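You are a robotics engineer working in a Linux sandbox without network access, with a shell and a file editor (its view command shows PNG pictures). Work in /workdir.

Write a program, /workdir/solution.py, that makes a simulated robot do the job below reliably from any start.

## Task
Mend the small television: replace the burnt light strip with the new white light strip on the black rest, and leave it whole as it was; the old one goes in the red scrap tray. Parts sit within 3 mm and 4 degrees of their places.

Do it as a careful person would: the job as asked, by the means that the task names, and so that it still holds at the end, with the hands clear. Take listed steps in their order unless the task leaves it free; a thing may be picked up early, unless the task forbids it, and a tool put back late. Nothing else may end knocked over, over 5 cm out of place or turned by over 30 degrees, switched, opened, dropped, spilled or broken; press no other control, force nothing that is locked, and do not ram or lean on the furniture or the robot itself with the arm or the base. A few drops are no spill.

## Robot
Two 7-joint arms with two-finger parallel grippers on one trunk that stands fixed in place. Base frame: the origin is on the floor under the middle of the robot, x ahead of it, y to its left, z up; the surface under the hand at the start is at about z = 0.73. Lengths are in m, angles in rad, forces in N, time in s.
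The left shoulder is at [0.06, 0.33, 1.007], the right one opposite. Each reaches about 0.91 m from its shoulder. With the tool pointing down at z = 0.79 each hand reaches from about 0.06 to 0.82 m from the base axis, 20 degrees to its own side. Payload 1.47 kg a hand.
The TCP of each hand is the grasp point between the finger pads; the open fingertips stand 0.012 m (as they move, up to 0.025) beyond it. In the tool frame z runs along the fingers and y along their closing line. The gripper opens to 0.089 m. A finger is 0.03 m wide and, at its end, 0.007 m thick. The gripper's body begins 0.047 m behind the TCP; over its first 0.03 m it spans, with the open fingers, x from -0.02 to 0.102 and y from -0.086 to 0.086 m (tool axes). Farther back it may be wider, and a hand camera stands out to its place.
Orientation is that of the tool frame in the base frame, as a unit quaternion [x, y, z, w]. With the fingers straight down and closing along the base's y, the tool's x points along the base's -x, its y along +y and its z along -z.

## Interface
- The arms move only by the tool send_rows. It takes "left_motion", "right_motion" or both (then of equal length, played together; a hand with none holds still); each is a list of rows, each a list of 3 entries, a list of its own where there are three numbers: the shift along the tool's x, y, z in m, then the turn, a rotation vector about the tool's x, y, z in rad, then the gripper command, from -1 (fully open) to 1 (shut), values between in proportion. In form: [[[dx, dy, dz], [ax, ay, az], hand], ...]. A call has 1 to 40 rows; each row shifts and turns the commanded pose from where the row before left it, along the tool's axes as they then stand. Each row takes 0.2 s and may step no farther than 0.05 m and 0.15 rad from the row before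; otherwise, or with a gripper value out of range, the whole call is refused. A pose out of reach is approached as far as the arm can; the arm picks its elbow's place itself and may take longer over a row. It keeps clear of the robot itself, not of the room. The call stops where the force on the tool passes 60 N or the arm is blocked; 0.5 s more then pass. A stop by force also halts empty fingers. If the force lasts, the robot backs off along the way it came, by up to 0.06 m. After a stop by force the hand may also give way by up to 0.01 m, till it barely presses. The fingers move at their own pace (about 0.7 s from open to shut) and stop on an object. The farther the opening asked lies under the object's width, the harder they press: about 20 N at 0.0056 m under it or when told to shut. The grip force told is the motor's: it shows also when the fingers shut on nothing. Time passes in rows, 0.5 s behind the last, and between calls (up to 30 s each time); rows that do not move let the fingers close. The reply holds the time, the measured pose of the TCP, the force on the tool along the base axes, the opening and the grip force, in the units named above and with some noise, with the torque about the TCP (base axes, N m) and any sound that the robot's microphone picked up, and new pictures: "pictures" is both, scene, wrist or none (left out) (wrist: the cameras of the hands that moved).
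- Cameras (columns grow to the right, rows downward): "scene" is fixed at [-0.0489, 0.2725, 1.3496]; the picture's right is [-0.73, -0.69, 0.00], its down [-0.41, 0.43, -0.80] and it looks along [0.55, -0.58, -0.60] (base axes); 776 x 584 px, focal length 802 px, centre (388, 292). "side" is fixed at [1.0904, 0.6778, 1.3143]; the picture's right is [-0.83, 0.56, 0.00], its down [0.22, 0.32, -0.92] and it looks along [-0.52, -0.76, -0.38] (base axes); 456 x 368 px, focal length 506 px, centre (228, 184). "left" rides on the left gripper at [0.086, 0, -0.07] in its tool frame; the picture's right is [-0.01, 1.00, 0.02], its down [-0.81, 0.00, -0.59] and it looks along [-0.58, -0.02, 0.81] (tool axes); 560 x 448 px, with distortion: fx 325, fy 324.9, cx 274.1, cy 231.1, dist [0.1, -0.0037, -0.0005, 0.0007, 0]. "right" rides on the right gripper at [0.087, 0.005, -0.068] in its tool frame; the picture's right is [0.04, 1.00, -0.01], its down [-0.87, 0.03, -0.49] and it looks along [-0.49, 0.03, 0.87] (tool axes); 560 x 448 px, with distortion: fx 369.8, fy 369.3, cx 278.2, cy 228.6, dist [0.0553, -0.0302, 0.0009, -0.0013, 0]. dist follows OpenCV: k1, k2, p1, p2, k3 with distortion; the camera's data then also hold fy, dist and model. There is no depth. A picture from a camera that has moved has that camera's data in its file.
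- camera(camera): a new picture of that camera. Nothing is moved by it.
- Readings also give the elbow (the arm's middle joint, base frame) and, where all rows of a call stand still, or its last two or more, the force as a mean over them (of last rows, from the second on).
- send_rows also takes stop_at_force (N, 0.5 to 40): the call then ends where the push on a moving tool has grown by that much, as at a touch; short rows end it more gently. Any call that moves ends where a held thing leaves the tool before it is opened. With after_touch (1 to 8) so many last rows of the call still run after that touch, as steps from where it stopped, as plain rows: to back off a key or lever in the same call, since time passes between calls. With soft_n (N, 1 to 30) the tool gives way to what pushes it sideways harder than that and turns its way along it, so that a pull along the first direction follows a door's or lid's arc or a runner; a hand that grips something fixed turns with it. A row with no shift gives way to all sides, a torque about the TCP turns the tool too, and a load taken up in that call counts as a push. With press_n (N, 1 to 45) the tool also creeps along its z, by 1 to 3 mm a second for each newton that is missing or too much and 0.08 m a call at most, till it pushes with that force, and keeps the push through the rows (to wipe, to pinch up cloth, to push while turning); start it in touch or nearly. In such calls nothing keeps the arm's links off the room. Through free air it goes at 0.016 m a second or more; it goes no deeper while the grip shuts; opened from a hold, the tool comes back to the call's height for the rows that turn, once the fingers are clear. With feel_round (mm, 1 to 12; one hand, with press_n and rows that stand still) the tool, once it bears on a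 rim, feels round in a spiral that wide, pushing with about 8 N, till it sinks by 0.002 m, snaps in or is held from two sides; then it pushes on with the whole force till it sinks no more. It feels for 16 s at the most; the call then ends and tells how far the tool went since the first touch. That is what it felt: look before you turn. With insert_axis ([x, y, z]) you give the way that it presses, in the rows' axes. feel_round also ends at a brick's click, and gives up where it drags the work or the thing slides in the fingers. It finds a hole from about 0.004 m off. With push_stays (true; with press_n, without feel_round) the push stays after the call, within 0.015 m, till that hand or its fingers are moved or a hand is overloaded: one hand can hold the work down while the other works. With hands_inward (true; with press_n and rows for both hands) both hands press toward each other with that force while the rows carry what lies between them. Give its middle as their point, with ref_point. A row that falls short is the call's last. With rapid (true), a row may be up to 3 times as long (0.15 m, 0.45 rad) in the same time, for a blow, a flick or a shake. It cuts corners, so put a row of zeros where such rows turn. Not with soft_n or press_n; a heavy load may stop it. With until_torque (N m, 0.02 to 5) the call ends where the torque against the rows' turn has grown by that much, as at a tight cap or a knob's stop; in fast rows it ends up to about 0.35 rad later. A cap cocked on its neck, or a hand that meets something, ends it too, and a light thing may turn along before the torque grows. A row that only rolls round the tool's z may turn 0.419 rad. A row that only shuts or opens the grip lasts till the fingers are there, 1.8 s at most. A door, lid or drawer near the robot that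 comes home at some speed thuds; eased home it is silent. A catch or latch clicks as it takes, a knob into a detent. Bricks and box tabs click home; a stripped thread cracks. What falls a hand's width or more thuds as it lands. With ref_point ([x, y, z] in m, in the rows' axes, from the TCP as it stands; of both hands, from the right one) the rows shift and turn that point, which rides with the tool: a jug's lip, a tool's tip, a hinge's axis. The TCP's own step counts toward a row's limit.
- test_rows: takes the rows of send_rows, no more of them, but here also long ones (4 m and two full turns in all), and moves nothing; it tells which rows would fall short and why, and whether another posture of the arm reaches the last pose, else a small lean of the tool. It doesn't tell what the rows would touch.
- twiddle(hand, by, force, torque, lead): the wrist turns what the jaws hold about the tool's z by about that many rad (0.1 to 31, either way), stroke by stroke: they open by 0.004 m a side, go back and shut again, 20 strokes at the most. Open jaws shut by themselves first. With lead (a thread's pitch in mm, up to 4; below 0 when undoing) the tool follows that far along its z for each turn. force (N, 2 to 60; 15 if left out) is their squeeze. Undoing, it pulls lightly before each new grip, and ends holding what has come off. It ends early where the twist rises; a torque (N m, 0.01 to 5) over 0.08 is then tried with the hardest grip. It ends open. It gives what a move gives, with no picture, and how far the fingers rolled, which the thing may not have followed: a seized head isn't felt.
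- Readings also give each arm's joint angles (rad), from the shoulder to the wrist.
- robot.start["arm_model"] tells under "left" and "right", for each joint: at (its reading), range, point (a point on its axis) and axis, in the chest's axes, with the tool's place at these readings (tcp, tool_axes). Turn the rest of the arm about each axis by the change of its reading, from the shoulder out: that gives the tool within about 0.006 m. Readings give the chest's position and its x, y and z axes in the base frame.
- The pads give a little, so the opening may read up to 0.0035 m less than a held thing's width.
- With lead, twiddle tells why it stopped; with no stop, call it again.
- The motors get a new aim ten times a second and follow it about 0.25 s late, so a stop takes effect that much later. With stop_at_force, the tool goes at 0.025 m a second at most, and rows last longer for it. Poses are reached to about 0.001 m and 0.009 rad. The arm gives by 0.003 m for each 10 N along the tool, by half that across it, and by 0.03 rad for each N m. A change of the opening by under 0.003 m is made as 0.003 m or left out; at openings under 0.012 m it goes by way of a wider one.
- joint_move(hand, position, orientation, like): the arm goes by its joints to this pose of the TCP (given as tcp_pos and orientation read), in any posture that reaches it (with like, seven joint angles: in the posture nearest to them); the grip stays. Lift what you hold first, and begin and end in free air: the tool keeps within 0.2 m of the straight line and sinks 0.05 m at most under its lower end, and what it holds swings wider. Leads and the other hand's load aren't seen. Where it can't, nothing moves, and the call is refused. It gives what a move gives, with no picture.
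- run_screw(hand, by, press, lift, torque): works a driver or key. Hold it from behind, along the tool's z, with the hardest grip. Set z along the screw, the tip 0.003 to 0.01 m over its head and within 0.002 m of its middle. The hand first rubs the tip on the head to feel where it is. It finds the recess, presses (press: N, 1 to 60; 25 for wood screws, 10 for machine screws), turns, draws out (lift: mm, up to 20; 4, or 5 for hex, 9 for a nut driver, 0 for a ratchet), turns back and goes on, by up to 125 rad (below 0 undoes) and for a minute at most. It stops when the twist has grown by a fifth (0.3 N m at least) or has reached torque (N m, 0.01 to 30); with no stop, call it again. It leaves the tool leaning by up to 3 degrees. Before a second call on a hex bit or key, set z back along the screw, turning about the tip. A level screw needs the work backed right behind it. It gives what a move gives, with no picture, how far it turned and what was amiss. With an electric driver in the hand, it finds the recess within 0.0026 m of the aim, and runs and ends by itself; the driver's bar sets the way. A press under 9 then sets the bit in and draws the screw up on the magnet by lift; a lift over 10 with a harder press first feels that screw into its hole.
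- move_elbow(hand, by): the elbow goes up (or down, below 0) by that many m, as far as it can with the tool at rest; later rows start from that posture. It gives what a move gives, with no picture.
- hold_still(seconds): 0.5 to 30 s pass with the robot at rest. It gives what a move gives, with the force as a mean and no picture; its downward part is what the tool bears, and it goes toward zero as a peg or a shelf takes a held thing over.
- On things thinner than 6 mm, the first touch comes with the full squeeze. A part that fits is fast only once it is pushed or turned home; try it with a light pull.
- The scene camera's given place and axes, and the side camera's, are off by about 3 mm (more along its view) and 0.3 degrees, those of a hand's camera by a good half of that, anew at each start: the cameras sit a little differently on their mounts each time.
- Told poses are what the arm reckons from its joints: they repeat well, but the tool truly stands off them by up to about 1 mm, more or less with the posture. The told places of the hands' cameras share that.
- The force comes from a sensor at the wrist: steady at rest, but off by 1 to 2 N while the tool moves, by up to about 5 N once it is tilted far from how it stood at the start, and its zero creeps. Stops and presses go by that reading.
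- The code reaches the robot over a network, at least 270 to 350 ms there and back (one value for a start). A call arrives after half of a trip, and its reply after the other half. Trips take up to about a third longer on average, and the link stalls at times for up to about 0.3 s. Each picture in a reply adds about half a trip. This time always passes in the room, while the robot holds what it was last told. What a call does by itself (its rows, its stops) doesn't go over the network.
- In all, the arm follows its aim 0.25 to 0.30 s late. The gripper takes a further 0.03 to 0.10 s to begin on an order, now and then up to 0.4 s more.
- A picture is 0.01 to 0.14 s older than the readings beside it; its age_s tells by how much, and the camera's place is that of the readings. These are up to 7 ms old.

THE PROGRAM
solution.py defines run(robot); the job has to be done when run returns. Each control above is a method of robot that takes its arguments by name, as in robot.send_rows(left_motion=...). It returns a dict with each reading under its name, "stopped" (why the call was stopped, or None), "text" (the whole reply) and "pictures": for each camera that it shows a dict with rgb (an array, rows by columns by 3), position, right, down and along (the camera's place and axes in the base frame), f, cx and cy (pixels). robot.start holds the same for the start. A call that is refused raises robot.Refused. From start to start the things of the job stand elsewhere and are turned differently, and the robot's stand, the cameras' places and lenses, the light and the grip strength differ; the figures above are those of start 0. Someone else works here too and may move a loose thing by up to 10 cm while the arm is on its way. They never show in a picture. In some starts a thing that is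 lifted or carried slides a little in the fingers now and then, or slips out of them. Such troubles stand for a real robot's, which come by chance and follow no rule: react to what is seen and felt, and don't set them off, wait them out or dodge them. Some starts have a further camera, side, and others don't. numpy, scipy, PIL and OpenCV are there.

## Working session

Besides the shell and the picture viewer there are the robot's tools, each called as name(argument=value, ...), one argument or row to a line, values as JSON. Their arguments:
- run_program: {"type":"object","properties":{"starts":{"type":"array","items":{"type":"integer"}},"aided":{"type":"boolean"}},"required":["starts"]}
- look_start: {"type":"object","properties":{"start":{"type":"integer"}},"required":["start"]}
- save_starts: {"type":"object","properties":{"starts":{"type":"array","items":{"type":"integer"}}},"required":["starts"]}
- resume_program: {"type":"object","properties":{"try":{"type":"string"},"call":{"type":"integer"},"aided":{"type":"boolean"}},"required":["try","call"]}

Start 0 reads:
time_s: 0.0
left_tcp_pos: [0.3899, 0.0279, 1.0661]
left_orientation: [0.001, 1.0, 0.001, 0.001]
left_ft_force: [0.0, 0.0, 0.0]
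left_ft_torque: [0.0, 0.0, 0.0]
left_gripper_width: 0.0889
left_grip_force: 0.1
left_joint angles: [0.681, -0.11, 0.058, 1.878, 0.005, 1.374, -2.407]
left_elbow: [0.0739, 0.3149, 1.304]
right_tcp_pos: [0.432, -0.3892, 1.0187]
right_orientation: [0.001, 1.0, 0.0, 0.003]
right_ft_force: [0.0, 0.0, 0.0]
right_ft_torque: [0.0, 0.0, 0.0]
right_gripper_width: 0.0889
right_grip_force: 0.1
right_joint angles: [-1.025, -0.483, 0.721, 2.227, 0.325, 1.299, 2.691]
right_elbow: [0.0371, -0.2262, 1.285]
chest position: [-0.0001, 0.0001, 1.0069]
chest axes: [[1.0, 0.0, 0.0], [0.0, 1.0, 0.0], [0.0, 0.0, 1.0]]
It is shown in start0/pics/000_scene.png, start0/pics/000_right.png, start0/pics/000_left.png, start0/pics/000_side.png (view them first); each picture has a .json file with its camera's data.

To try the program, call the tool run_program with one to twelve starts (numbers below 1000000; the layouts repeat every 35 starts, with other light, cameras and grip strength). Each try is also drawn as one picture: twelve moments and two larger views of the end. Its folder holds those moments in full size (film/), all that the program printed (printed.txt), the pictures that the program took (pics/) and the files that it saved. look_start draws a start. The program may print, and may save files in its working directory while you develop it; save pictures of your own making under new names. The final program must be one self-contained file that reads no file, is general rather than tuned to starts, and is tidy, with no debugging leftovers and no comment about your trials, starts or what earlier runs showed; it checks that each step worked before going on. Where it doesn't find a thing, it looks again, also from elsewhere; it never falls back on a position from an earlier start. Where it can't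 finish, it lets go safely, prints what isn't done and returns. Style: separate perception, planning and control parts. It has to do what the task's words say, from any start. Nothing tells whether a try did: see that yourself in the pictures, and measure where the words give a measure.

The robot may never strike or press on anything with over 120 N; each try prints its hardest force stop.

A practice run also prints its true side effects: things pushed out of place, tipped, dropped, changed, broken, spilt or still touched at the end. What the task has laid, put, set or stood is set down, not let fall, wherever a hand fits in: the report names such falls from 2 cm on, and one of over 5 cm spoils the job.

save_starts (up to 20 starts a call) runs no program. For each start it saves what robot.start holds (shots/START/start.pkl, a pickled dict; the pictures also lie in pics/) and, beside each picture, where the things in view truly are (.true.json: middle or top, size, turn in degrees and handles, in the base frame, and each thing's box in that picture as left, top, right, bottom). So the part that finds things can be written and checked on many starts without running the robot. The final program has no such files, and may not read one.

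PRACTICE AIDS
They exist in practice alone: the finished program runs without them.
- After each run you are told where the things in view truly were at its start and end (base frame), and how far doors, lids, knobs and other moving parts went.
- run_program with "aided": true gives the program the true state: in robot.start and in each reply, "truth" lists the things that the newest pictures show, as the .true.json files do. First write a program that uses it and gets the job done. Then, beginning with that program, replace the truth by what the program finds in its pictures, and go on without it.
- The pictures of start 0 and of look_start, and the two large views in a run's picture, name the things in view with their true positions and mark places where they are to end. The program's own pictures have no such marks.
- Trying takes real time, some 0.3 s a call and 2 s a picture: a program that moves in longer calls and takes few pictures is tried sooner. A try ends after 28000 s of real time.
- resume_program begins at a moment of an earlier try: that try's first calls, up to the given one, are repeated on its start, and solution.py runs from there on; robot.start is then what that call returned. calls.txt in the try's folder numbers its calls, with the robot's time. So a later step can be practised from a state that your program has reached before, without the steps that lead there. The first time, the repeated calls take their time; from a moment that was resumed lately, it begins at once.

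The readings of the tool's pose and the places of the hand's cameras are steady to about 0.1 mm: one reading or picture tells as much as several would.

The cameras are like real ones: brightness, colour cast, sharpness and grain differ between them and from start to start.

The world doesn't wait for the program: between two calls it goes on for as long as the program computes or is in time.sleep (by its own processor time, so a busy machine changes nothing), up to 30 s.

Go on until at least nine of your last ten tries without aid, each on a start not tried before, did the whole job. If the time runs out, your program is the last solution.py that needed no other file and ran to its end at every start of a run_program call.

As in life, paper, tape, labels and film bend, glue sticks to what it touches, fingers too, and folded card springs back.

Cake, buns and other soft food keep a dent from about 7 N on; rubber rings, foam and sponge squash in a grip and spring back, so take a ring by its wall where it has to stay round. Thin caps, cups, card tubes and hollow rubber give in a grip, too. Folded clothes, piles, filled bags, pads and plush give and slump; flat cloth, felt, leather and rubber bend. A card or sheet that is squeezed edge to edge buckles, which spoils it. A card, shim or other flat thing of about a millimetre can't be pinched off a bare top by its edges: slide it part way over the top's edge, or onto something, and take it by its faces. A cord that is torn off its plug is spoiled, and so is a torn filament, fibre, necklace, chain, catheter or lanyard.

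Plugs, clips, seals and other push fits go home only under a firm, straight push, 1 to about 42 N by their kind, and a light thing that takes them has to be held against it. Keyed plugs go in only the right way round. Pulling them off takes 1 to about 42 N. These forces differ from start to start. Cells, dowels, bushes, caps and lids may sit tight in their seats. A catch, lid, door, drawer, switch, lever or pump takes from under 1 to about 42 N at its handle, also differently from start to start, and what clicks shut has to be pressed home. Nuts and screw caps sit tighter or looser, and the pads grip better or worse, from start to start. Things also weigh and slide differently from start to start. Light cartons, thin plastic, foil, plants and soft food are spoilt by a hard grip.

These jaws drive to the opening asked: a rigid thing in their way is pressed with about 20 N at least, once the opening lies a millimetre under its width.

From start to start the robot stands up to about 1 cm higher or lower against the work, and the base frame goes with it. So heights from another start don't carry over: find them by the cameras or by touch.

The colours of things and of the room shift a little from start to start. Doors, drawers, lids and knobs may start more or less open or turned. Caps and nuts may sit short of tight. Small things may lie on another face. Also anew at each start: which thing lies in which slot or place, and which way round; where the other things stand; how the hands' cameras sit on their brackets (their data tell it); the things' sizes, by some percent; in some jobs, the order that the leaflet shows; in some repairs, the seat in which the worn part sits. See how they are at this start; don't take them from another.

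```bash
cd /workdir; ls -laR . | head -50; cat start0/pics/*.json; nproc; free -g
```

```text
.:
total 16
drwxr-xr-x  4 agent agent 4096 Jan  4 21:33 .
drwxr-xr-x 22 root  root  4096 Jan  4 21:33 ..
drwxr-xr-x  2 agent agent 4096 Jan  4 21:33 pics
drwxr-xr-x  3 agent agent 4096 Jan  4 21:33 start0

./pics:
total 8
drwxr-xr-x 2 agent agent 4096 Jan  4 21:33 .
drwxr-xr-x 4 agent agent 4096 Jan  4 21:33 ..

./start0:
total 12
drwxr-xr-x 3 agent agent 4096 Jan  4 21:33 .
drwxr-xr-x 4 agent agent 4096 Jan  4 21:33 ..
drwxr-xr-x 2 agent agent 4096 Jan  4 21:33 pics

./start0/pics:
total 1580
drwxr-xr-x 2 agent agent   4096 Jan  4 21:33 .
drwxr-xr-x 3 agent agent   4096 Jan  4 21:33 ..
-rw-r--r-- 1 agent agent    272 Jan  1  1970 000_left.json
-rw-r--r-- 1 agent agent 362325 Jan  1  1970 000_left.png
-rw-r--r-- 1 agent agent    276 Jan  1  1970 000_right.json
-rw-r--r-- 1 agent agent 373276 Jan  1  1970 000_right.png
-rw-r--r-- 1 agent agent    199 Jan  1  1970 000_scene.json
-rw-r--r-- 1 agent agent 644164 Jan  1  1970 000_scene.png
-rw-r--r-- 1 agent agent    198 Jan  1  1970 000_side.json
-rw-r--r-- 1 agent agent 203846 Jan  1  1970 000_side.png
{"position": [0.3048, 0.0281, 1.136], "right": [0.014, 0.9997, -0.0175], "down": [0.8102, -0.0011, 0.5861], "along": [0.5859, -0.0224, -0.81], "f": 325.0, "cx": 274.1, "cy": 231.1, "fy": 324.9, "dist": [0.1, -0.0037, -0.0005, 0.0007, 0], "model": "radial", "age_s": 0.028}{"position": [0.3455, -0.3837, 1.0856], "right": [-0.0394, 0.9992, 0.015], "down": [0.8705, 0.027, 0.4916], "along": [0.4907, 0.0324, -0.8708], "f": 369.8, "cx": 278.2, "cy": 228.6, "fy": 369.3, "dist": [0.0553, -0.0302, 0.0009, -0.0013, 0], "model": "radial", "age_s": 0.034}{"position": [-0.0489, 0.2725, 1.3496], "right": [-0.7254, -0.6884, 0.0], "down": [-0.4099,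 0.4319, -0.8034], "along": [0.553, -0.5828, -0.5954], "f": 802.3, "cx": 388.0, "cy": 292.0, "age_s": 0.077}{"position": [1.0904, 0.6778, 1.3143], "right": [-0.8256, 0.5642, 0.0], "down": [0.2162, 0.3164, -0.9236], "along": [-0.5211, -0.7626, -0.3833], "f": 505.5, "cx": 228.0, "cy": 184.0, "age_s": 0.102}2
               total        used        free      shared  buff/cache   available
Mem:               3           0           3           0           0           3
Swap:              0           0           0
```

View /workdir/start0/pics/000_scene.png

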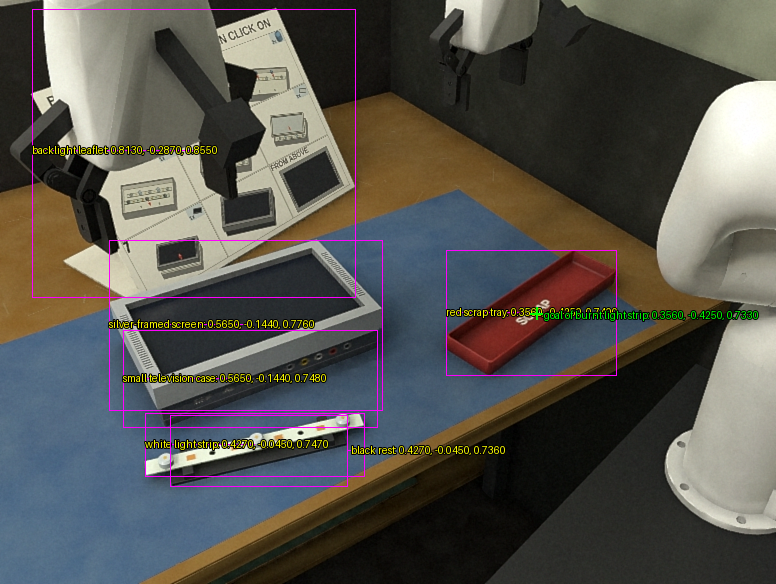

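View /workdir/start0/pics/000_right.png

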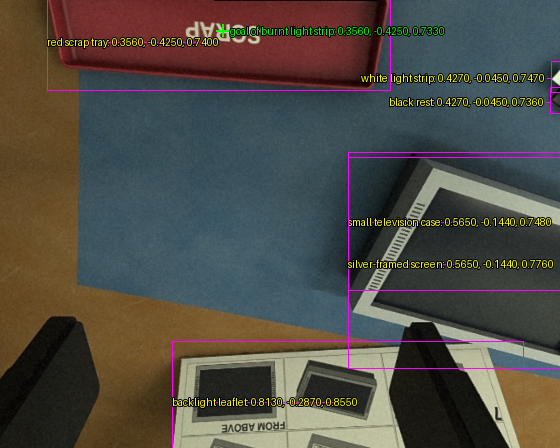

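View /workdir/start0/pics/000_left.png

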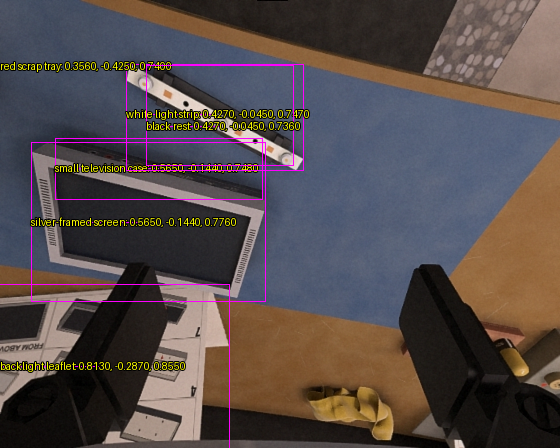

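View /workdir/start0/pics/000_side.png

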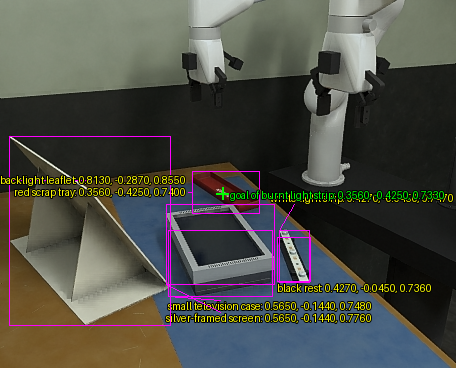

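save_starts(
  starts=[0,1,2,3,4,5,6,7,8,9,10,11,12,13,14,15,16,17,18,19],
)

```text
shots/0: start.pkl, pics/000_scene.true.json, pics/000_right.true.json, pics/000_left.true.json, pics/000_side.true.json
shots/1: start.pkl, pics/000_scene.true.json, pics/000_right.true.json, pics/000_left.true.json, pics/000_side.true.json
shots/2: start.pkl, pics/000_scene.true.json, pics/000_right.true.json, pics/000_left.true.json, pics/000_side.true.json
shots/3: start.pkl, pics/000_scene.true.json, pics/000_right.true.json, pics/000_left.true.json, pics/000_side.true.json
shots/4: start.pkl, pics/000_scene.true.json, pics/000_right.true.json, pics/000_left.true.json, pics/000_side.true.json
shots/5: start.pkl, pics/000_scene.true.json, pics/000_right.true.json, pics/000_left.true.json, pics/000_side.true.json
shots/6: start.pkl, pics/000_scene.true.json, pics/000_right.true.json, pics/000_left.true.json, pics/000_side.true.json
shots/7: start.pkl, pics/000_scene.true.json, pics/000_right.true.json, pics/000_left.true.json, pics/000_side.true.json
shots/8: start.pkl, pics/000_scene.true.json, pics/000_right.true.json, pics/000_left.true.json, pics/000_side.true.json
shots/9: start.pkl, pics/000_scene.true.json, pics/000_right.true.json, pics/000_left.true.json, pics/000_side.true.json
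shots/10: start.pkl, pics/000_scene.true.json, pics/000_right.true.json, pics/000_left.true.json, pics/000_side.true.json
shots/11: start.pkl, pics/000_scene.true.json, pics/000_right.true.json, pics/000_left.true.json, pics/000_side.true.json
shots/12: start.pkl, pics/000_scene.true.json, pics/000_right.true.json, pics/000_left.true.json, pics/000_side.true.json
shots/13: start.pkl, pics/000_scene.true.json, pics/000_right.true.json, pics/000_left.true.json, pics/000_side.true.json
shots/14: start.pkl, pics/000_scene.true.json, pics/000_right.true.json, pics/000_left.true.json, pics/000_side.true.json
shots/15: start.pkl, pics/000_scene.true.json, pics/000_right.true.json, pics/000_left.true.json, pics/000_side.true.json
shots/16: start.pkl, pics/000_scene.true.json, pics/000_right.true.json, pics/000_left.true.json, pics/000_side.true.json
shots/17: start.pkl, pics/000_scene.true.json, pics/000_right.true.json, pics/000_left.true.json, pics/000_side.true.json
shots/18: start.pkl, pics/000_scene.true.json, pics/000_right.true.json, pics/000_left.true.json, pics/000_side.true.json
shots/19: start.pkl, pics/000_scene.true.json, pics/000_right.true.json, pics/000_left.true.json, pics/000_side.true.json
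```

save_starts(
  starts=[20,21,22,23,24,25,26,27,28,29,30,31,32,33,34],
)

```text
shots/20: start.pkl, pics/000_scene.true.json, pics/000_right.true.json, pics/000_left.true.json, pics/000_side.true.json
shots/21: start.pkl, pics/000_scene.true.json, pics/000_right.true.json, pics/000_left.true.json, pics/000_side.true.json
shots/22: start.pkl, pics/000_scene.true.json, pics/000_right.true.json, pics/000_left.true.json, pics/000_side.true.json
shots/23: start.pkl, pics/000_scene.true.json, pics/000_right.true.json, pics/000_left.true.json, pics/000_side.true.json
shots/24: start.pkl, pics/000_scene.true.json, pics/000_right.true.json, pics/000_left.true.json, pics/000_side.true.json
shots/25: start.pkl, pics/000_scene.true.json, pics/000_right.true.json, pics/000_left.true.json, pics/000_side.true.json
shots/26: start.pkl, pics/000_scene.true.json, pics/000_right.true.json, pics/000_left.true.json, pics/000_side.true.json
shots/27: start.pkl, pics/000_scene.true.json, pics/000_right.true.json, pics/000_left.true.json, pics/000_side.true.json
shots/28: start.pkl, pics/000_scene.true.json, pics/000_right.true.json, pics/000_left.true.json, pics/000_side.true.json
shots/29: start.pkl, pics/000_scene.true.json, pics/000_right.true.json, pics/000_left.true.json, pics/000_side.true.json
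shots/30: start.pkl, pics/000_scene.true.json, pics/000_right.true.json, pics/000_left.true.json, pics/000_side.true.json
shots/31: start.pkl, pics/000_scene.true.json, pics/000_right.true.json, pics/000_left.true.json, pics/000_side.true.json
shots/32: start.pkl, pics/000_scene.true.json, pics/000_right.true.json, pics/000_left.true.json, pics/000_side.true.json
shots/33: start.pkl, pics/000_scene.true.json, pics/000_right.true.json, pics/000_left.true.json, pics/000_side.true.json
shots/34: start.pkl, pics/000_scene.true.json, pics/000_right.true.json, pics/000_left.true.json, pics/000_side.true.json
```

```bash
cd /workdir; ls shots/0 shots/0/pics; cat shots/0/pics/000_scene.true.json; python3 -c "
import pickle
d=pickle.load(open('shots/0/start.pkl','rb'))
for k,v in d.items():
    if k!='pictures': print(k,v)
for k,v in d['pictures'].items(): print(k,{a:b for a,b in v.items() if a!='rgb'})
import cv2,scipy,numpy,sys; print(cv2.__version__,scipy.__version__,numpy.__version__,sys.version)
"; pip list 2>/dev/null
```

```text
shots/0:
pics
start.pkl

shots/0/pics:
000_left.json
000_left.png
000_left.true.json
000_right.json
000_right.png
000_right.true.json
000_scene.json
000_scene.png
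000_scene.true.json
000_side.json
000_side.png
000_side.true.json
{"time_s": 0.0, "things": [{"name": "small television case", "centre": [0.565, -0.144, 0.748], "size": [0.256, 0.159, 0.038], "yaw": -106.0, "tilt": 0, "foot_top_z": [0.729, 0.767], "box": [123, 330, 377, 427]}, {"name": "white light strip", "centre": [0.427, -0.045, 0.747], "size": [0.218, 0.018, 0.009], "yaw": -119.0, "tilt": 0, "foot_top_z": [0.742, 0.752], "box": [145, 413, 364, 476]}, {"name": "silver-framed screen", "centre": [0.565, -0.144, 0.776], "size": [0.263, 0.166, 0.029], "yaw": -106.0, "tilt": 0, "foot_top_z": [0.761, 0.79], "box": [109, 240, 382, 410]}, {"name": "scrap", "top": [0.356, -0.425, 0.733], "size": [0.252, 0.064], "yaw": -92.0}, {"name": "red scrap tray", "centre": [0.356, -0.425, 0.74], "size": [0.258, 0.069, 0.022], "yaw": -92.0, "tilt": 0, "foot_top_z": [0.729, 0.751], "box": [446, 250, 616, 375]}, {"name": "black rest", "centre": [0.427, -0.045, 0.736], "size": [0.176, 0.037, 0.013], "yaw": -119.0, "tilt": 0, "foot_top_z": [0.729, 0.742], "box": [170, 415, 347, 486]}, {"name": "backlight leaflet", "centre": [0.813, -0.287, 0.855], "size": [0.398, 0.182, 0.251], "yaw": -84.0, "tilt": 0, "foot_top_z": [0.729, 0.981], "box": [32, 9, 355, 297]}]}stopped None
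text time_s: 0.0
left_tcp_pos: [0.3899, 0.0279, 1.0661]
left_orientation: [0.001, 1.0, 0.001, 0.001]
left_ft_force: [0.0, 0.0, 0.0]
left_ft_torque: [0.0, 0.0, 0.0]
left_gripper_width: 0.0889
left_grip_force: 0.1
left_joint angles: [0.681, -0.11, 0.058, 1.878, 0.005, 1.374, -2.407]
left_elbow: [0.0739, 0.3149, 1.304]
right_tcp_pos: [0.432, -0.3892, 1.0187]
right_orientation: [0.001, 1.0, 0.0, 0.003]
right_ft_force: [0.0, 0.0, 0.0]
right_ft_torque: [0.0, 0.0, 0.0]
right_gripper_width: 0.0889
right_grip_force: 0.1
right_joint angles: [-1.025, -0.483, 0.721, 2.227, 0.325, 1.299, 2.691]
right_elbow: [0.0371, -0.2262, 1.285]
chest position: [-0.0001, 0.0001, 1.0069]
chest axes: [[1.0, 0.0, 0.0], [0.0, 1.0, 0.0], [0.0, 0.0, 1.0]]
time_s 0.0
left_tcp_pos [0.3899, 0.0279, 1.0661]
left_orientation [0.001, 1.0, 0.001, 0.001]
left_ft_force [0.0, 0.0, 0.0]
left_ft_torque [0.0, 0.0, 0.0]
left_gripper_width 0.0889
left_grip_force 0.1
left_joint angles [0.681, -0.11, 0.058, 1.878, 0.005, 1.374, -2.407]
left_elbow [0.0739, 0.3149, 1.304]
right_tcp_pos [0.432, -0.3892, 1.0187]
right_orientation [0.001, 1.0, 0.0, 0.003]
right_ft_force [0.0, 0.0, 0.0]
right_ft_torque [0.0, 0.0, 0.0]
right_gripper_width 0.0889
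right_grip_force 0.1
right_joint angles [-1.025, -0.483, 0.721, 2.227, 0.325, 1.299, 2.691]
right_elbow [0.0371, -0.2262, 1.285]
chest position [-0.0001, 0.0001, 1.0069]
chest axes [[1.0, 0.0, 0.0], [0.0, 1.0, 0.0], [0.0, 0.0, 1.0]]
arm_model {'left': {'at': [0.6812, -0.10926, 0.0569, 1.87728, 0.00454, 1.37305, -2.40681], 'range': [[-3.05433, 3.05433], [-2.02458, 2.05949], [-3.05433, 3.05433], [-0.05236, 3.15905], [-3.05433, 3.05433], [-1.65806, 3.10669], [-3.05433, 3.05433]], 'point': [[0.06, 0.33, 0.0], [0.06, 0.33, 0.0], [0.0352, 0.3501, 0.2913], [0.0738, 0.315, 0.297], [0.3335, 0.0788, 0.3058], [0.3335, 0.0788, 0.3058], [0.3899, 0.0278, 0.2088]], 'axis': [[0.0, 0.0, -1.0], [0.6298, 0.7768, 0.0], [0.0847, -0.0687, -0.994], [0.6727, 0.7399, 0.0062], [-0.7264, 0.6588, 0.1961], [0.672, 0.7405, 0.0017], [-0.0014, -0.001, 1.0]], 'slides': [False, False, False, False, False, False, False], 'tcp': [0.3901, 0.028, 0.059], 'tool_axes': [[-1.0, 0.0021, -0.0014], [0.0021, 1.0, 0.001], [0.0014, 0.001, -1.0]]}, 'right': {'at': [-1.02398, -0.48311, 0.72047, 2.22756, 0.3255, 1.29922, 2.692], 'range': [[-3.05433, 3.05433], [-2.02458, 2.05949], [-3.05433, 3.05433], [-0.05236, 3.15905], [-3.05433, 3.05433], [-1.65806, 3.10669], [-3.05433, 3.05433]], 'point': [[0.06, -0.33, 0.0], [0.06, -0.33, 0.0], [-0.0108, -0.2137, 0.2595], [0.037, -0.2256, 0.2778], [0.3624, -0.356, 0.2582], [0.3624, -0.356, 0.2582], [0.4313, -0.3891, 0.1615]], 'axis': [[0.0, 0.0, 1.0], [0.8542, 0.52, 0.0], [-0.2416, 0.3968, 0.8856], [0.338, 0.8898, -0.3065], [0.8679, -0.4207, -0.2642], [0.4367, 0.8996, 0.002], [0.0047, 0.0, -1.0]], 'slides': [False, False, False, False, False, False, False], 'tcp': [0.432, -0.3891, 0.0117], 'tool_axes': [[-1.0, 0.0022, -0.0047], [0.0022, 1.0, 0.0], [0.0047, 0.0, -1.0]]}}
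scene {'position': array([-0.0489,  0.2725,  1.3496]), 'right': array([-0.7254, -0.6884,  0.    ]), 'down': array([-0.4099,  0.4319, -0.8034]), 'along': array([ 0.553 , -0.5828, -0.5954]), 'f': 802.3, 'cx': 388.0, 'cy': 292.0, 'age_s': 0.077}
right {'position': array([ 0.3455, -0.3837,  1.0856]), 'right': array([-0.0394,  0.9992,  0.015 ]), 'down': array([0.8705, 0.027 , 0.4916]), 'along': array([ 0.4907,  0.0324, -0.8708]), 'f': 369.8, 'cx': 278.2, 'cy': 228.6, 'fy': 369.3, 'dist': array([ 0.0553, -0.0302,  0.0009, -0.0013,  0.    ]), 'model': 'radial', 'age_s': 0.034}
left {'position': array([0.3048, 0.0281, 1.136 ]), 'right': array([ 0.014 ,  0.9997, -0.0175]), 'down': array([ 0.8102, -0.0011,  0.5861]), 'along': array([ 0.5859, -0.0224, -0.81  ]), 'f': 325.0, 'cx': 274.1, 'cy': 231.1, 'fy': 324.9, 'dist': array([ 0.1   , -0.0037, -0.0005,  0.0007,  0.    ]), 'model': 'radial', 'age_s': 0.028}
side {'position': array([1.0904, 0.6778, 1.3143]), 'right': array([-0.8256,  0.5642,  0.    ]), 'down': array([ 0.2162,  0.3164, -0.9236]), 'along': array([-0.5211, -0.7626, -0.3833]), 'f': 505.5, 'cx': 228.0, 'cy': 184.0, 'age_s': 0.102}
4.12.0 1.16.1 2.3.5 3.13.15 (main, Aug  5 2026, 12:25:43) [GCC 15.3.0]
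```

```bash
cd /workdir; cat > summ.py <<'E'
import json,glob,pickle,numpy as np,cv2
for s in range(35):
    th={}
    for f in glob.glob(f'shots/{s}/pics/*.true.json'):
        for t in json.load(open(f))['things']: th[t['name']]=t
    d=pickle.load(open(f'shots/{s}/start.pkl','rb'))
    print(s,list(d['pictures']),d['pictures']['scene']['position'],d['left_tcp_pos'],d['right_tcp_pos'])
    for n in sorted(th):
        t=th[n]
        if n in('scrap','silver-framed screen'):continue
        print('    ',n,t.get('centre',t.get('top')),t['size'],t['yaw'])
ims=[]
for s in range(35):
    d=pickle.load(open(f'shots/{s}/start.pkl','rb'))
    im=cv2.resize(d['pictures']['scene']['rgb'][:,:,::-1],(517,389),interpolation=cv2.INTER_AREA).copy()
    cv2.putText(im,str(s),(5,25),0,0.8,(0,255,255),2)
    ims.append(im)
ims.append(ims[0]*0)
for k in range(3):
    g=ims[k*12:k*12+12]
    cv2.imwrite(f'pics/m{k}.png',np.vstack([np.hstack(g[i*4:i*4+4]) for i in range(3)]))
E
python3 summ.py
```

```text
0 ['scene', 'right', 'left', 'side'] [-0.0489  0.2725  1.3496] [0.3899, 0.0279, 1.0661] [0.432, -0.3892, 1.0187]
     backlight leaflet [0.813, -0.287, 0.855] [0.398, 0.182, 0.251] -84.0
     black rest [0.427, -0.045, 0.736] [0.176, 0.037, 0.013] -119.0
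     red scrap tray [0.356, -0.425, 0.74] [0.258, 0.069, 0.022] -92.0
     small television case [0.565, -0.144, 0.748] [0.256, 0.159, 0.038] -106.0
     white light strip [0.427, -0.045, 0.747] [0.218, 0.018, 0.009] -119.0
1 ['scene', 'right', 'left', 'side'] [0.6177 0.4812 1.3658] [0.3882, -0.0541, 1.078] [0.4252, -0.4741, 1.0761]
     black rest [0.507, -0.081, 0.741] [0.162, 0.034, 0.012] -95.0
     red scrap tray [0.452, -0.355, 0.747] [0.272, 0.073, 0.023] -97.0
     small television case [0.639, -0.284, 0.755] [0.27, 0.167, 0.04] -98.0
     white light strip [0.512, -0.067, 0.752] [0.23, 0.019, 0.01] 91.0
2 ['scene', 'right', 'left', 'side'] [0.1028 0.8776 1.6687] [0.4007, 0.2318, 1.0681] [0.4292, -0.1729, 1.0461]
     black rest [0.497, 0.156, 0.737] [0.175, 0.037, 0.012] -93.0
     red scrap tray [0.5, -0.241, 0.742] [0.27, 0.073, 0.023] -111.0
     small television case [0.643, 0.061, 0.75] [0.267, 0.166, 0.039] -99.0
     white light strip [0.497, 0.156, 0.748] [0.228, 0.019, 0.01] -93.0
3 ['scene', 'right', 'left', 'side'] [0.7262 0.6343 1.4128] [0.4623, 0.2664, 0.9923] [0.5862, -0.192, 0.9722]
     backlight leaflet [0.829, 0.163, 0.858] [0.413, 0.189, 0.261] -77.0
     black rest [0.361, 0.239, 0.733] [0.18, 0.038, 0.011] -79.0
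     red scrap tray [0.416, -0.174, 0.739] [0.28, 0.075, 0.024] -77.0
     small television case [0.585, 0.028, 0.748] [0.278, 0.172, 0.041] -82.0
     white light strip [0.355, 0.228, 0.744] [0.237, 0.019, 0.01] 90.0
4 ['scene', 'right', 'left', 'side'] [-0.008   0.4069  1.5129] [0.4725, 0.2493, 1.0003] [0.4389, -0.1474, 0.9861]
     backlight leaflet [0.764, 0.15, 0.846] [0.389, 0.179, 0.246] -86.0
     black rest [0.392, 0.128, 0.729] [0.165, 0.035, 0.012] -89.0
     red scrap tray [0.41, -0.175, 0.733] [0.245, 0.066, 0.021] -79.0
     red valve [0.58, 0.591, 0.763] [0.03, 0.03, 0.069] -99.0
     small television case [0.553, 0.081, 0.741] [0.243, 0.151, 0.036] -79.0
     tall glass valve [0.638, 0.602, 0.779] [0.03, 0.03, 0.101] -109.0
     white light strip [0.392, 0.128, 0.739] [0.207, 0.017, 0.009] -89.0
5 ['scene', 'right', 'left', 'side'] [0.0874 0.9399 1.4966] [0.442, 0.1343, 0.9861] [0.4787, -0.3572, 0.9913]
     backlight leaflet [0.822, -0.012, 0.85] [0.394, 0.181, 0.249] -99.0
     black rest [0.399, 0.061, 0.732] [0.164, 0.035, 0.012] -106.0
     red scrap tray [0.338, -0.249, 0.737] [0.269, 0.072, 0.023] -102.0
     small television case [0.576, -0.046, 0.745] [0.267, 0.166, 0.039] -103.0
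     white light strip [0.402, 0.085, 0.742] [0.228, 0.019, 0.01] -121.0
6 ['scene', 'right', 'left', 'side'] [0.8118 0.0205 1.5552] [0.4261, 0.1811, 1.0029] [0.4051, -0.2234, 1.0701]
     backlight leaflet [0.707, -0.035, 0.849] [0.403, 0.185, 0.255] -86.0
     black rest [0.334, 0.058, 0.728] [0.177, 0.038, 0.011] -94.0
     red scrap tray [0.323, -0.28, 0.733] [0.27, 0.073, 0.023] -101.0
     small television case [0.487, 0.049, 0.742] [0.268, 0.166, 0.039] -89.0
     white light strip [0.334, 0.058, 0.738] [0.228, 0.019, 0.01] -94.0
7 ['scene', 'right', 'left', 'side'] [0.8829 0.5894 1.7159] [0.461, 0.0426, 0.9837] [0.4366, -0.309, 1.0172]
     backlight leaflet [0.799, -0.122, 0.867] [0.413, 0.189, 0.261] -98.0
     black rest [0.402, -0.053, 0.742] [0.176, 0.037, 0.011] -86.0
     red scrap tray [0.362, -0.305, 0.748] [0.255, 0.069, 0.022] -99.0
     small television case [0.563, -0.136, 0.755] [0.253, 0.157, 0.037] -101.0
     white light strip [0.402, -0.053, 0.753] [0.216, 0.018, 0.009] -86.0
8 ['scene', 'right', 'left', 'side'] [0.835  0.3185 1.5949] [0.4048, 0.295, 1.0449] [0.485, -0.0996, 1.0049]
     black rest [0.384, 0.116, 0.74] [0.179, 0.038, 0.011] -87.0
     red scrap tray [0.455, -0.116, 0.745] [0.243, 0.065, 0.021] -73.0
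     small television case [0.584, 0.114, 0.752] [0.241, 0.15, 0.036] -73.0
     white light strip [0.383, 0.106, 0.75] [0.206, 0.017, 0.009] 95.0
9 ['scene', 'right', 'left', 'side'] [0.3004 0.4634 1.5457] [0.408, 0.2182, 1.0603] [0.3784, -0.1001, 1.0608]
     black rest [0.525, 0.188, 0.742] [0.172, 0.036, 0.012] -84.0
     red scrap tray [0.577, -0.16, 0.748] [0.273, 0.073, 0.023] -76.0
     small television case [0.713, 0.171, 0.756] [0.271, 0.168, 0.04] -72.0
     white light strip [0.523, 0.205, 0.753] [0.231, 0.019, 0.01] 99.0
10 ['scene', 'right', 'left', 'side'] [ 1.074  -0.2052  1.5762] [0.4323, 0.1647, 1.0185] [0.4144, -0.2055, 1.0176]
     black rest [0.466, 0.134, 0.728] [0.176, 0.037, 0.012] -93.0
     red scrap tray [0.478, -0.214, 0.733] [0.271, 0.073, 0.023] -85.0
     small television case [0.658, -0.046, 0.742] [0.269, 0.167, 0.04] -93.0
     white light strip [0.463, 0.118, 0.739] [0.229, 0.019, 0.01] 95.0
11 ['scene', 'right', 'left', 'side'] [0.1949 0.805  1.7024] [0.4238, 0.1858, 1.0349] [0.4333, -0.1626, 1.0192]
     black rest [0.443, 0.159, 0.743] [0.168, 0.036, 0.013] -73.0
     red scrap tray [0.46, -0.185, 0.747] [0.257, 0.069, 0.022] -87.0
     small television case [0.625, 0.103, 0.755] [0.255, 0.158, 0.038] -93.0
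     white light strip [0.443, 0.159, 0.754] [0.217, 0.018, 0.009] -73.0
12 ['scene', 'right', 'left', 'side'] [0.3323 0.6712 1.3532] [0.4554, 0.2785, 1.0149] [0.4462, -0.1234, 0.9856]
     black rest [0.562, 0.118, 0.728] [0.169, 0.036, 0.013] -81.0
     red scrap tray [0.581, -0.178, 0.733] [0.277, 0.075, 0.023] -77.0
     small television case [0.722, 0.12, 0.741] [0.275, 0.171, 0.041] -85.0
     white light strip [0.545, 0.137, 0.736] [0.235, 0.019, 0.01] -90.0
13 ['scene', 'right', 'left', 'side'] [-0.1681  0.2306  1.4063] [0.4514, 0.32, 0.9749] [0.3884, -0.0505, 1.0792]
     backlight leaflet [0.824, 0.21, 0.863] [0.408, 0.187, 0.258] -57.0
     black rest [0.37, 0.158, 0.74] [0.164, 0.035, 0.011] -91.0
     red scrap tray [0.463, -0.139, 0.746] [0.267, 0.072, 0.023] -90.0
     small television case [0.523, 0.181, 0.754] [0.265, 0.164, 0.039] -80.0
     white light strip [0.353, 0.158, 0.747] [0.226, 0.018, 0.01] -83.0
14 ['scene', 'right', 'left', 'side'] [1.0156 0.0746 1.5376] [0.4556, 0.0782, 1.0076] [0.4242, -0.36, 1.0543]
     black rest [0.559, -0.086, 0.736] [0.17, 0.036, 0.012] -95.0
     red scrap tray [0.501, -0.401, 0.741] [0.26, 0.07, 0.022] -96.0
     small television case [0.739, -0.148, 0.749] [0.258, 0.16, 0.038] -98.0
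     white light strip [0.55, -0.094, 0.747] [0.22, 0.018, 0.009] -111.0
15 ['scene', 'right', 'left', 'side'] [0.5594 1.0407 1.5566] [0.4767, 0.2413, 1.0103] [0.4888, -0.1002, 1.0441]
     black rest [0.522, 0.088, 0.737] [0.164, 0.035, 0.012] -55.0
     red scrap tray [0.677, -0.186, 0.741] [0.251, 0.068, 0.021] -54.0
     red valve [0.545, 0.617, 0.772] [0.031, 0.031, 0.072] -79.0
     small television case [0.706, 0.135, 0.749] [0.249, 0.155, 0.037] -58.0
     white light strip [0.528, 0.066, 0.747] [0.213, 0.017, 0.009] 128.0
16 ['scene', 'right', 'left', 'side'] [ 1.066  -0.0187  1.5468] [0.4564, 0.0768, 1.0066] [0.412, -0.3784, 1.0125]
     black rest [0.441, -0.075, 0.73] [0.162, 0.034, 0.012] -87.0
     red scrap tray [0.372, -0.337, 0.735] [0.263, 0.071, 0.022] -102.0
     small television case [0.628, -0.162, 0.743] [0.261, 0.162, 0.038] -108.0
     white light strip [0.423, -0.071, 0.737] [0.223, 0.018, 0.01] 82.0
17 ['scene', 'right', 'left', 'side'] [0.7519 0.4548 1.4668] [0.4565, 0.0735, 0.9814] [0.4082, -0.3446, 1.0502]
     black rest [0.533, 0.019, 0.745] [0.161, 0.034, 0.013] -98.0
     red scrap tray [0.477, -0.319, 0.75] [0.26, 0.07, 0.022] -98.0
     small television case [0.692, -0.104, 0.758] [0.258, 0.16, 0.038] -98.0
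     white light strip [0.522, 0.042, 0.753] [0.22, 0.018, 0.01] 71.0
18 ['scene', 'right', 'left', 'side'] [0.9018 0.1067 1.5419] [0.4234, 0.187, 1.0708] [0.4149, -0.2053, 1.0457]
     black rest [0.461, 0.09, 0.735] [0.17, 0.036, 0.012] -101.0
     red scrap tray [0.433, -0.202, 0.74] [0.258, 0.07, 0.022] -88.0
     small television case [0.591, 0.029, 0.748] [0.256, 0.159, 0.038] -94.0
     white light strip [0.461, 0.09, 0.746] [0.219, 0.018, 0.009] -101.0
19 ['scene', 'right', 'left', 'side'] [0.9078 0.5007 1.52  ] [0.4697, 0.2534, 1.0038] [0.4442, -0.1295, 0.9946]
     black rest [0.48, 0.151, 0.745] [0.163, 0.035, 0.012] -64.0
     red scrap tray [0.566, -0.189, 0.751] [0.265, 0.071, 0.022] -83.0
     small television case [0.678, 0.132, 0.759] [0.263, 0.163, 0.039] -72.0
     white light strip [0.464, 0.151, 0.756] [0.224, 0.018, 0.01] 112.0
20 ['scene', 'right', 'left', 'side'] [0.7113 0.3073 1.5721] [0.3865, 0.0621, 1.0752] [0.4775, -0.3148, 0.9957]
     black rest [0.407, 0.057, 0.744] [0.179, 0.038, 0.011] -91.0
     red scrap tray [0.388, -0.213, 0.749] [0.252, 0.068, 0.021] -87.0
     small television case [0.572, -0.089, 0.757] [0.25, 0.155, 0.037] -85.0
     white light strip [0.41, 0.044, 0.755] [0.213, 0.017, 0.009] 90.0
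21 ['scene', 'right', 'left', 'side'] [0.0261 0.8014 1.5322] [0.4333, 0.1631, 1.0192] [0.4142, -0.2057, 1.0652]
     black rest [0.48, 0.057, 0.744] [0.164, 0.035, 0.012] -75.0
     red scrap tray [0.477, -0.29, 0.748] [0.248, 0.067, 0.021] -103.0
     small television case [0.653, -0.002, 0.756] [0.246, 0.152, 0.036] -96.0
     white light strip [0.469, 0.059, 0.754] [0.21, 0.017, 0.009] 107.0
22 ['scene', 'right', 'left', 'side'] [0.2965 0.9833 1.5187] [0.6118, 0.216, 0.9833] [0.4388, -0.1453, 0.995]
     backlight leaflet [0.81, -0.023, 0.86] [0.388, 0.178, 0.245] -108.0
     black metal valve [0.716, 0.581, 0.776] [0.03, 0.03, 0.067] -54.0
     black rest [0.396, 0.146, 0.743] [0.179, 0.038, 0.012] -94.0
     red scrap tray [0.384, -0.23, 0.748] [0.247, 0.066, 0.021] -75.0
     red valve [0.712, 0.522, 0.778] [0.03, 0.03, 0.07] -114.0
     small television case [0.569, 0.031, 0.755] [0.245, 0.152, 0.036] -92.0
     tall glass valve [0.773, 0.518, 0.795] [0.03, 0.03, 0.104] -124.0
     white light strip [0.384, 0.144, 0.753] [0.209, 0.017, 0.009] -96.0
23 ['scene', 'right', 'left', 'side'] [0.4211 0.7607 1.5892] [0.4626, -0.0172, 1.0343] [0.3852, -0.315, 1.0695]
     black rest [0.531, -0.13, 0.737] [0.18, 0.038, 0.012] -85.0
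     red scrap tray [0.45, -0.408, 0.743] [0.282, 0.076, 0.024] -111.0
     small television case [0.693, -0.198, 0.752] [0.279, 0.173, 0.041] -109.0
     white light strip [0.531, -0.13, 0.748] [0.238, 0.019, 0.01] -85.0
24 ['scene', 'right', 'left', 'side'] [0.7144 0.5701 1.5429] [0.3681, 0.2799, 1.0756] [0.4474, -0.1177, 1.001]
     black rest [0.529, 0.118, 0.732] [0.171, 0.036, 0.013] -49.0
     red scrap tray [0.695, -0.105, 0.737] [0.253, 0.068, 0.021] -64.0
     small television case [0.695, 0.184, 0.744] [0.251, 0.155, 0.037] -57.0
     white light strip [0.518, 0.103, 0.739] [0.214, 0.017, 0.009] 142.0
25 ['scene', 'right', 'left', 'side'] [0.6709 0.4158 1.5831] [0.4326, 0.3133, 1.0419] [0.3846, -0.0741, 1.0814]
     black rest [0.4, 0.194, 0.737] [0.162, 0.034, 0.011] -92.0
     red scrap tray [0.405, -0.216, 0.743] [0.274, 0.074, 0.023] -85.0
     red valve [0.618, 0.58, 0.768] [0.032, 0.032, 0.073] -131.0
     small television case [0.555, 0.124, 0.752] [0.272, 0.169, 0.04] -79.0
     white light strip [0.4, 0.194, 0.748] [0.232, 0.019, 0.01] -92.0
26 ['scene', 'right', 'left', 'side'] [0.6126 0.6269 1.5139] [0.4125, 0.21, 1.0263] [0.5834, -0.1941, 0.9831]
     black rest [0.496, 0.153, 0.739] [0.16, 0.034, 0.012] -56.0
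     red scrap tray [0.598, -0.199, 0.744] [0.247, 0.067, 0.021] -68.0
     small television case [0.67, 0.106, 0.751] [0.245, 0.152, 0.036] -77.0
     white light strip [0.496, 0.153, 0.75] [0.209, 0.017, 0.009] -56.0
27 ['scene', 'right', 'left', 'side'] [0.222  0.6528 1.31  ] [0.3774, 0.2666, 1.073] [0.4435, -0.1319, 1.062]
     black rest [0.517, 0.187, 0.739] [0.165, 0.035, 0.011] -69.0
     red scrap tray [0.59, -0.103, 0.744] [0.255, 0.069, 0.022] -77.0
     small television case [0.682, 0.142, 0.752] [0.253, 0.157, 0.037] -78.0
     white light strip [0.53, 0.17, 0.749] [0.216, 0.018, 0.009] -79.0
28 ['scene', 'right', 'left', 'side'] [0.2215 0.9838 1.6011] [0.4213, 0.1913, 1.0094] [0.4234, -0.186, 1.0281]
     backlight leaflet [0.726, 0.073, 0.859] [0.401, 0.184, 0.253] -99.0
     black rest [0.303, 0.129, 0.739] [0.181, 0.038, 0.013] -97.0
     red scrap tray [0.266, -0.237, 0.743] [0.245, 0.066, 0.021] -95.0
     red valve [0.609, 0.524, 0.775] [0.032, 0.032, 0.073] -113.0
     small television case [0.459, 0.036, 0.751] [0.243, 0.151, 0.036] -78.0
     white light strip [0.308, 0.153, 0.75] [0.207, 0.017, 0.009] 98.0
29 ['scene', 'right', 'left', 'side'] [0.2819 0.6846 1.332 ] [0.4232, 0.1871, 1.0498] [0.4103, -0.2139, 1.0413]
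     black rest [0.451, 0.133, 0.73] [0.163, 0.034, 0.012] -53.0
     red scrap tray [0.498, -0.156, 0.734] [0.248, 0.067, 0.021] -73.0
     small television case [0.631, 0.009, 0.742] [0.246, 0.153, 0.036] -86.0
     white light strip [0.451, 0.133, 0.74] [0.21, 0.017, 0.009] -53.0
30 ['scene', 'right', 'left', 'side'] [0.5741 0.5913 1.4898] [0.4553, 0.084, 1.0445] [0.4456, -0.2944, 1.0431]
     black rest [0.583, -0.002, 0.741] [0.175, 0.037, 0.012] -122.0
     red scrap tray [0.545, -0.309, 0.746] [0.263, 0.071, 0.022] -88.0
     small television case [0.736, -0.178, 0.754] [0.261, 0.162, 0.038] -108.0
     white light strip [0.583, -0.002, 0.752] [0.223, 0.018, 0.01] -122.0
31 ['scene', 'right', 'left', 'side'] [0.9037 0.2112 1.5371] [0.4604, 0.2032, 0.9796] [0.4516, -0.0992, 1.0076]
     backlight leaflet [0.801, 0.12, 0.855] [0.396, 0.181, 0.25] -71.0
     black rest [0.401, 0.094, 0.736] [0.164, 0.035, 0.012] -62.0
     red scrap tray [0.447, -0.168, 0.74] [0.241, 0.065, 0.02] -83.0
     small television case [0.569, 0.086, 0.748] [0.239, 0.148, 0.035] -80.0
     white light strip [0.394, 0.115, 0.744] [0.204, 0.017, 0.009] 93.0
32 ['scene', 'right', 'left', 'side'] [0.4989 0.2391 1.5699] [0.3847, -0.0746, 1.0817] [0.3814, -0.4921, 1.0377]
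     black rest [0.552, -0.145, 0.744] [0.169, 0.036, 0.012] -111.0
     red scrap tray [0.323, -0.48, 0.749] [0.257, 0.069, 0.022] -123.0
     small television case [0.6, -0.442, 0.757] [0.255, 0.158, 0.038] -131.0
     white light strip [0.546, -0.132, 0.755] [0.217, 0.018, 0.009] 63.0
33 ['scene', 'right', 'left', 'side'] [0.2263 0.6587 1.3346] [0.4369, 0.1519, 1.0009] [0.3282, -0.2143, 1.0072]
     backlight leaflet [0.763, 0.038, 0.853] [0.401, 0.184, 0.253] -99.0
     black rest [0.367, 0.015, 0.733] [0.167, 0.035, 0.011] -116.0
     red scrap tray [0.363, -0.286, 0.738] [0.264, 0.071, 0.022] -85.0
     small television case [0.533, -0.004, 0.746] [0.262, 0.163, 0.039] -95.0
     white light strip [0.367, 0.015, 0.743] [0.224, 0.018, 0.01] -116.0
34 ['scene', 'right', 'left', 'side'] [0.3311 0.5584 1.3302] [0.4422, 0.1354, 1.0085] [0.4683, -0.2565, 0.9848]
     black rest [0.449, 0.063, 0.727] [0.181, 0.038, 0.012] -73.0
     red scrap tray [0.545, -0.265, 0.732] [0.271, 0.073, 0.023] -79.0
     small television case [0.63, 0.034, 0.741] [0.269, 0.167, 0.04] -77.0
     white light strip [0.451, 0.074, 0.738] [0.23, 0.019, 0.01] 101.0
```

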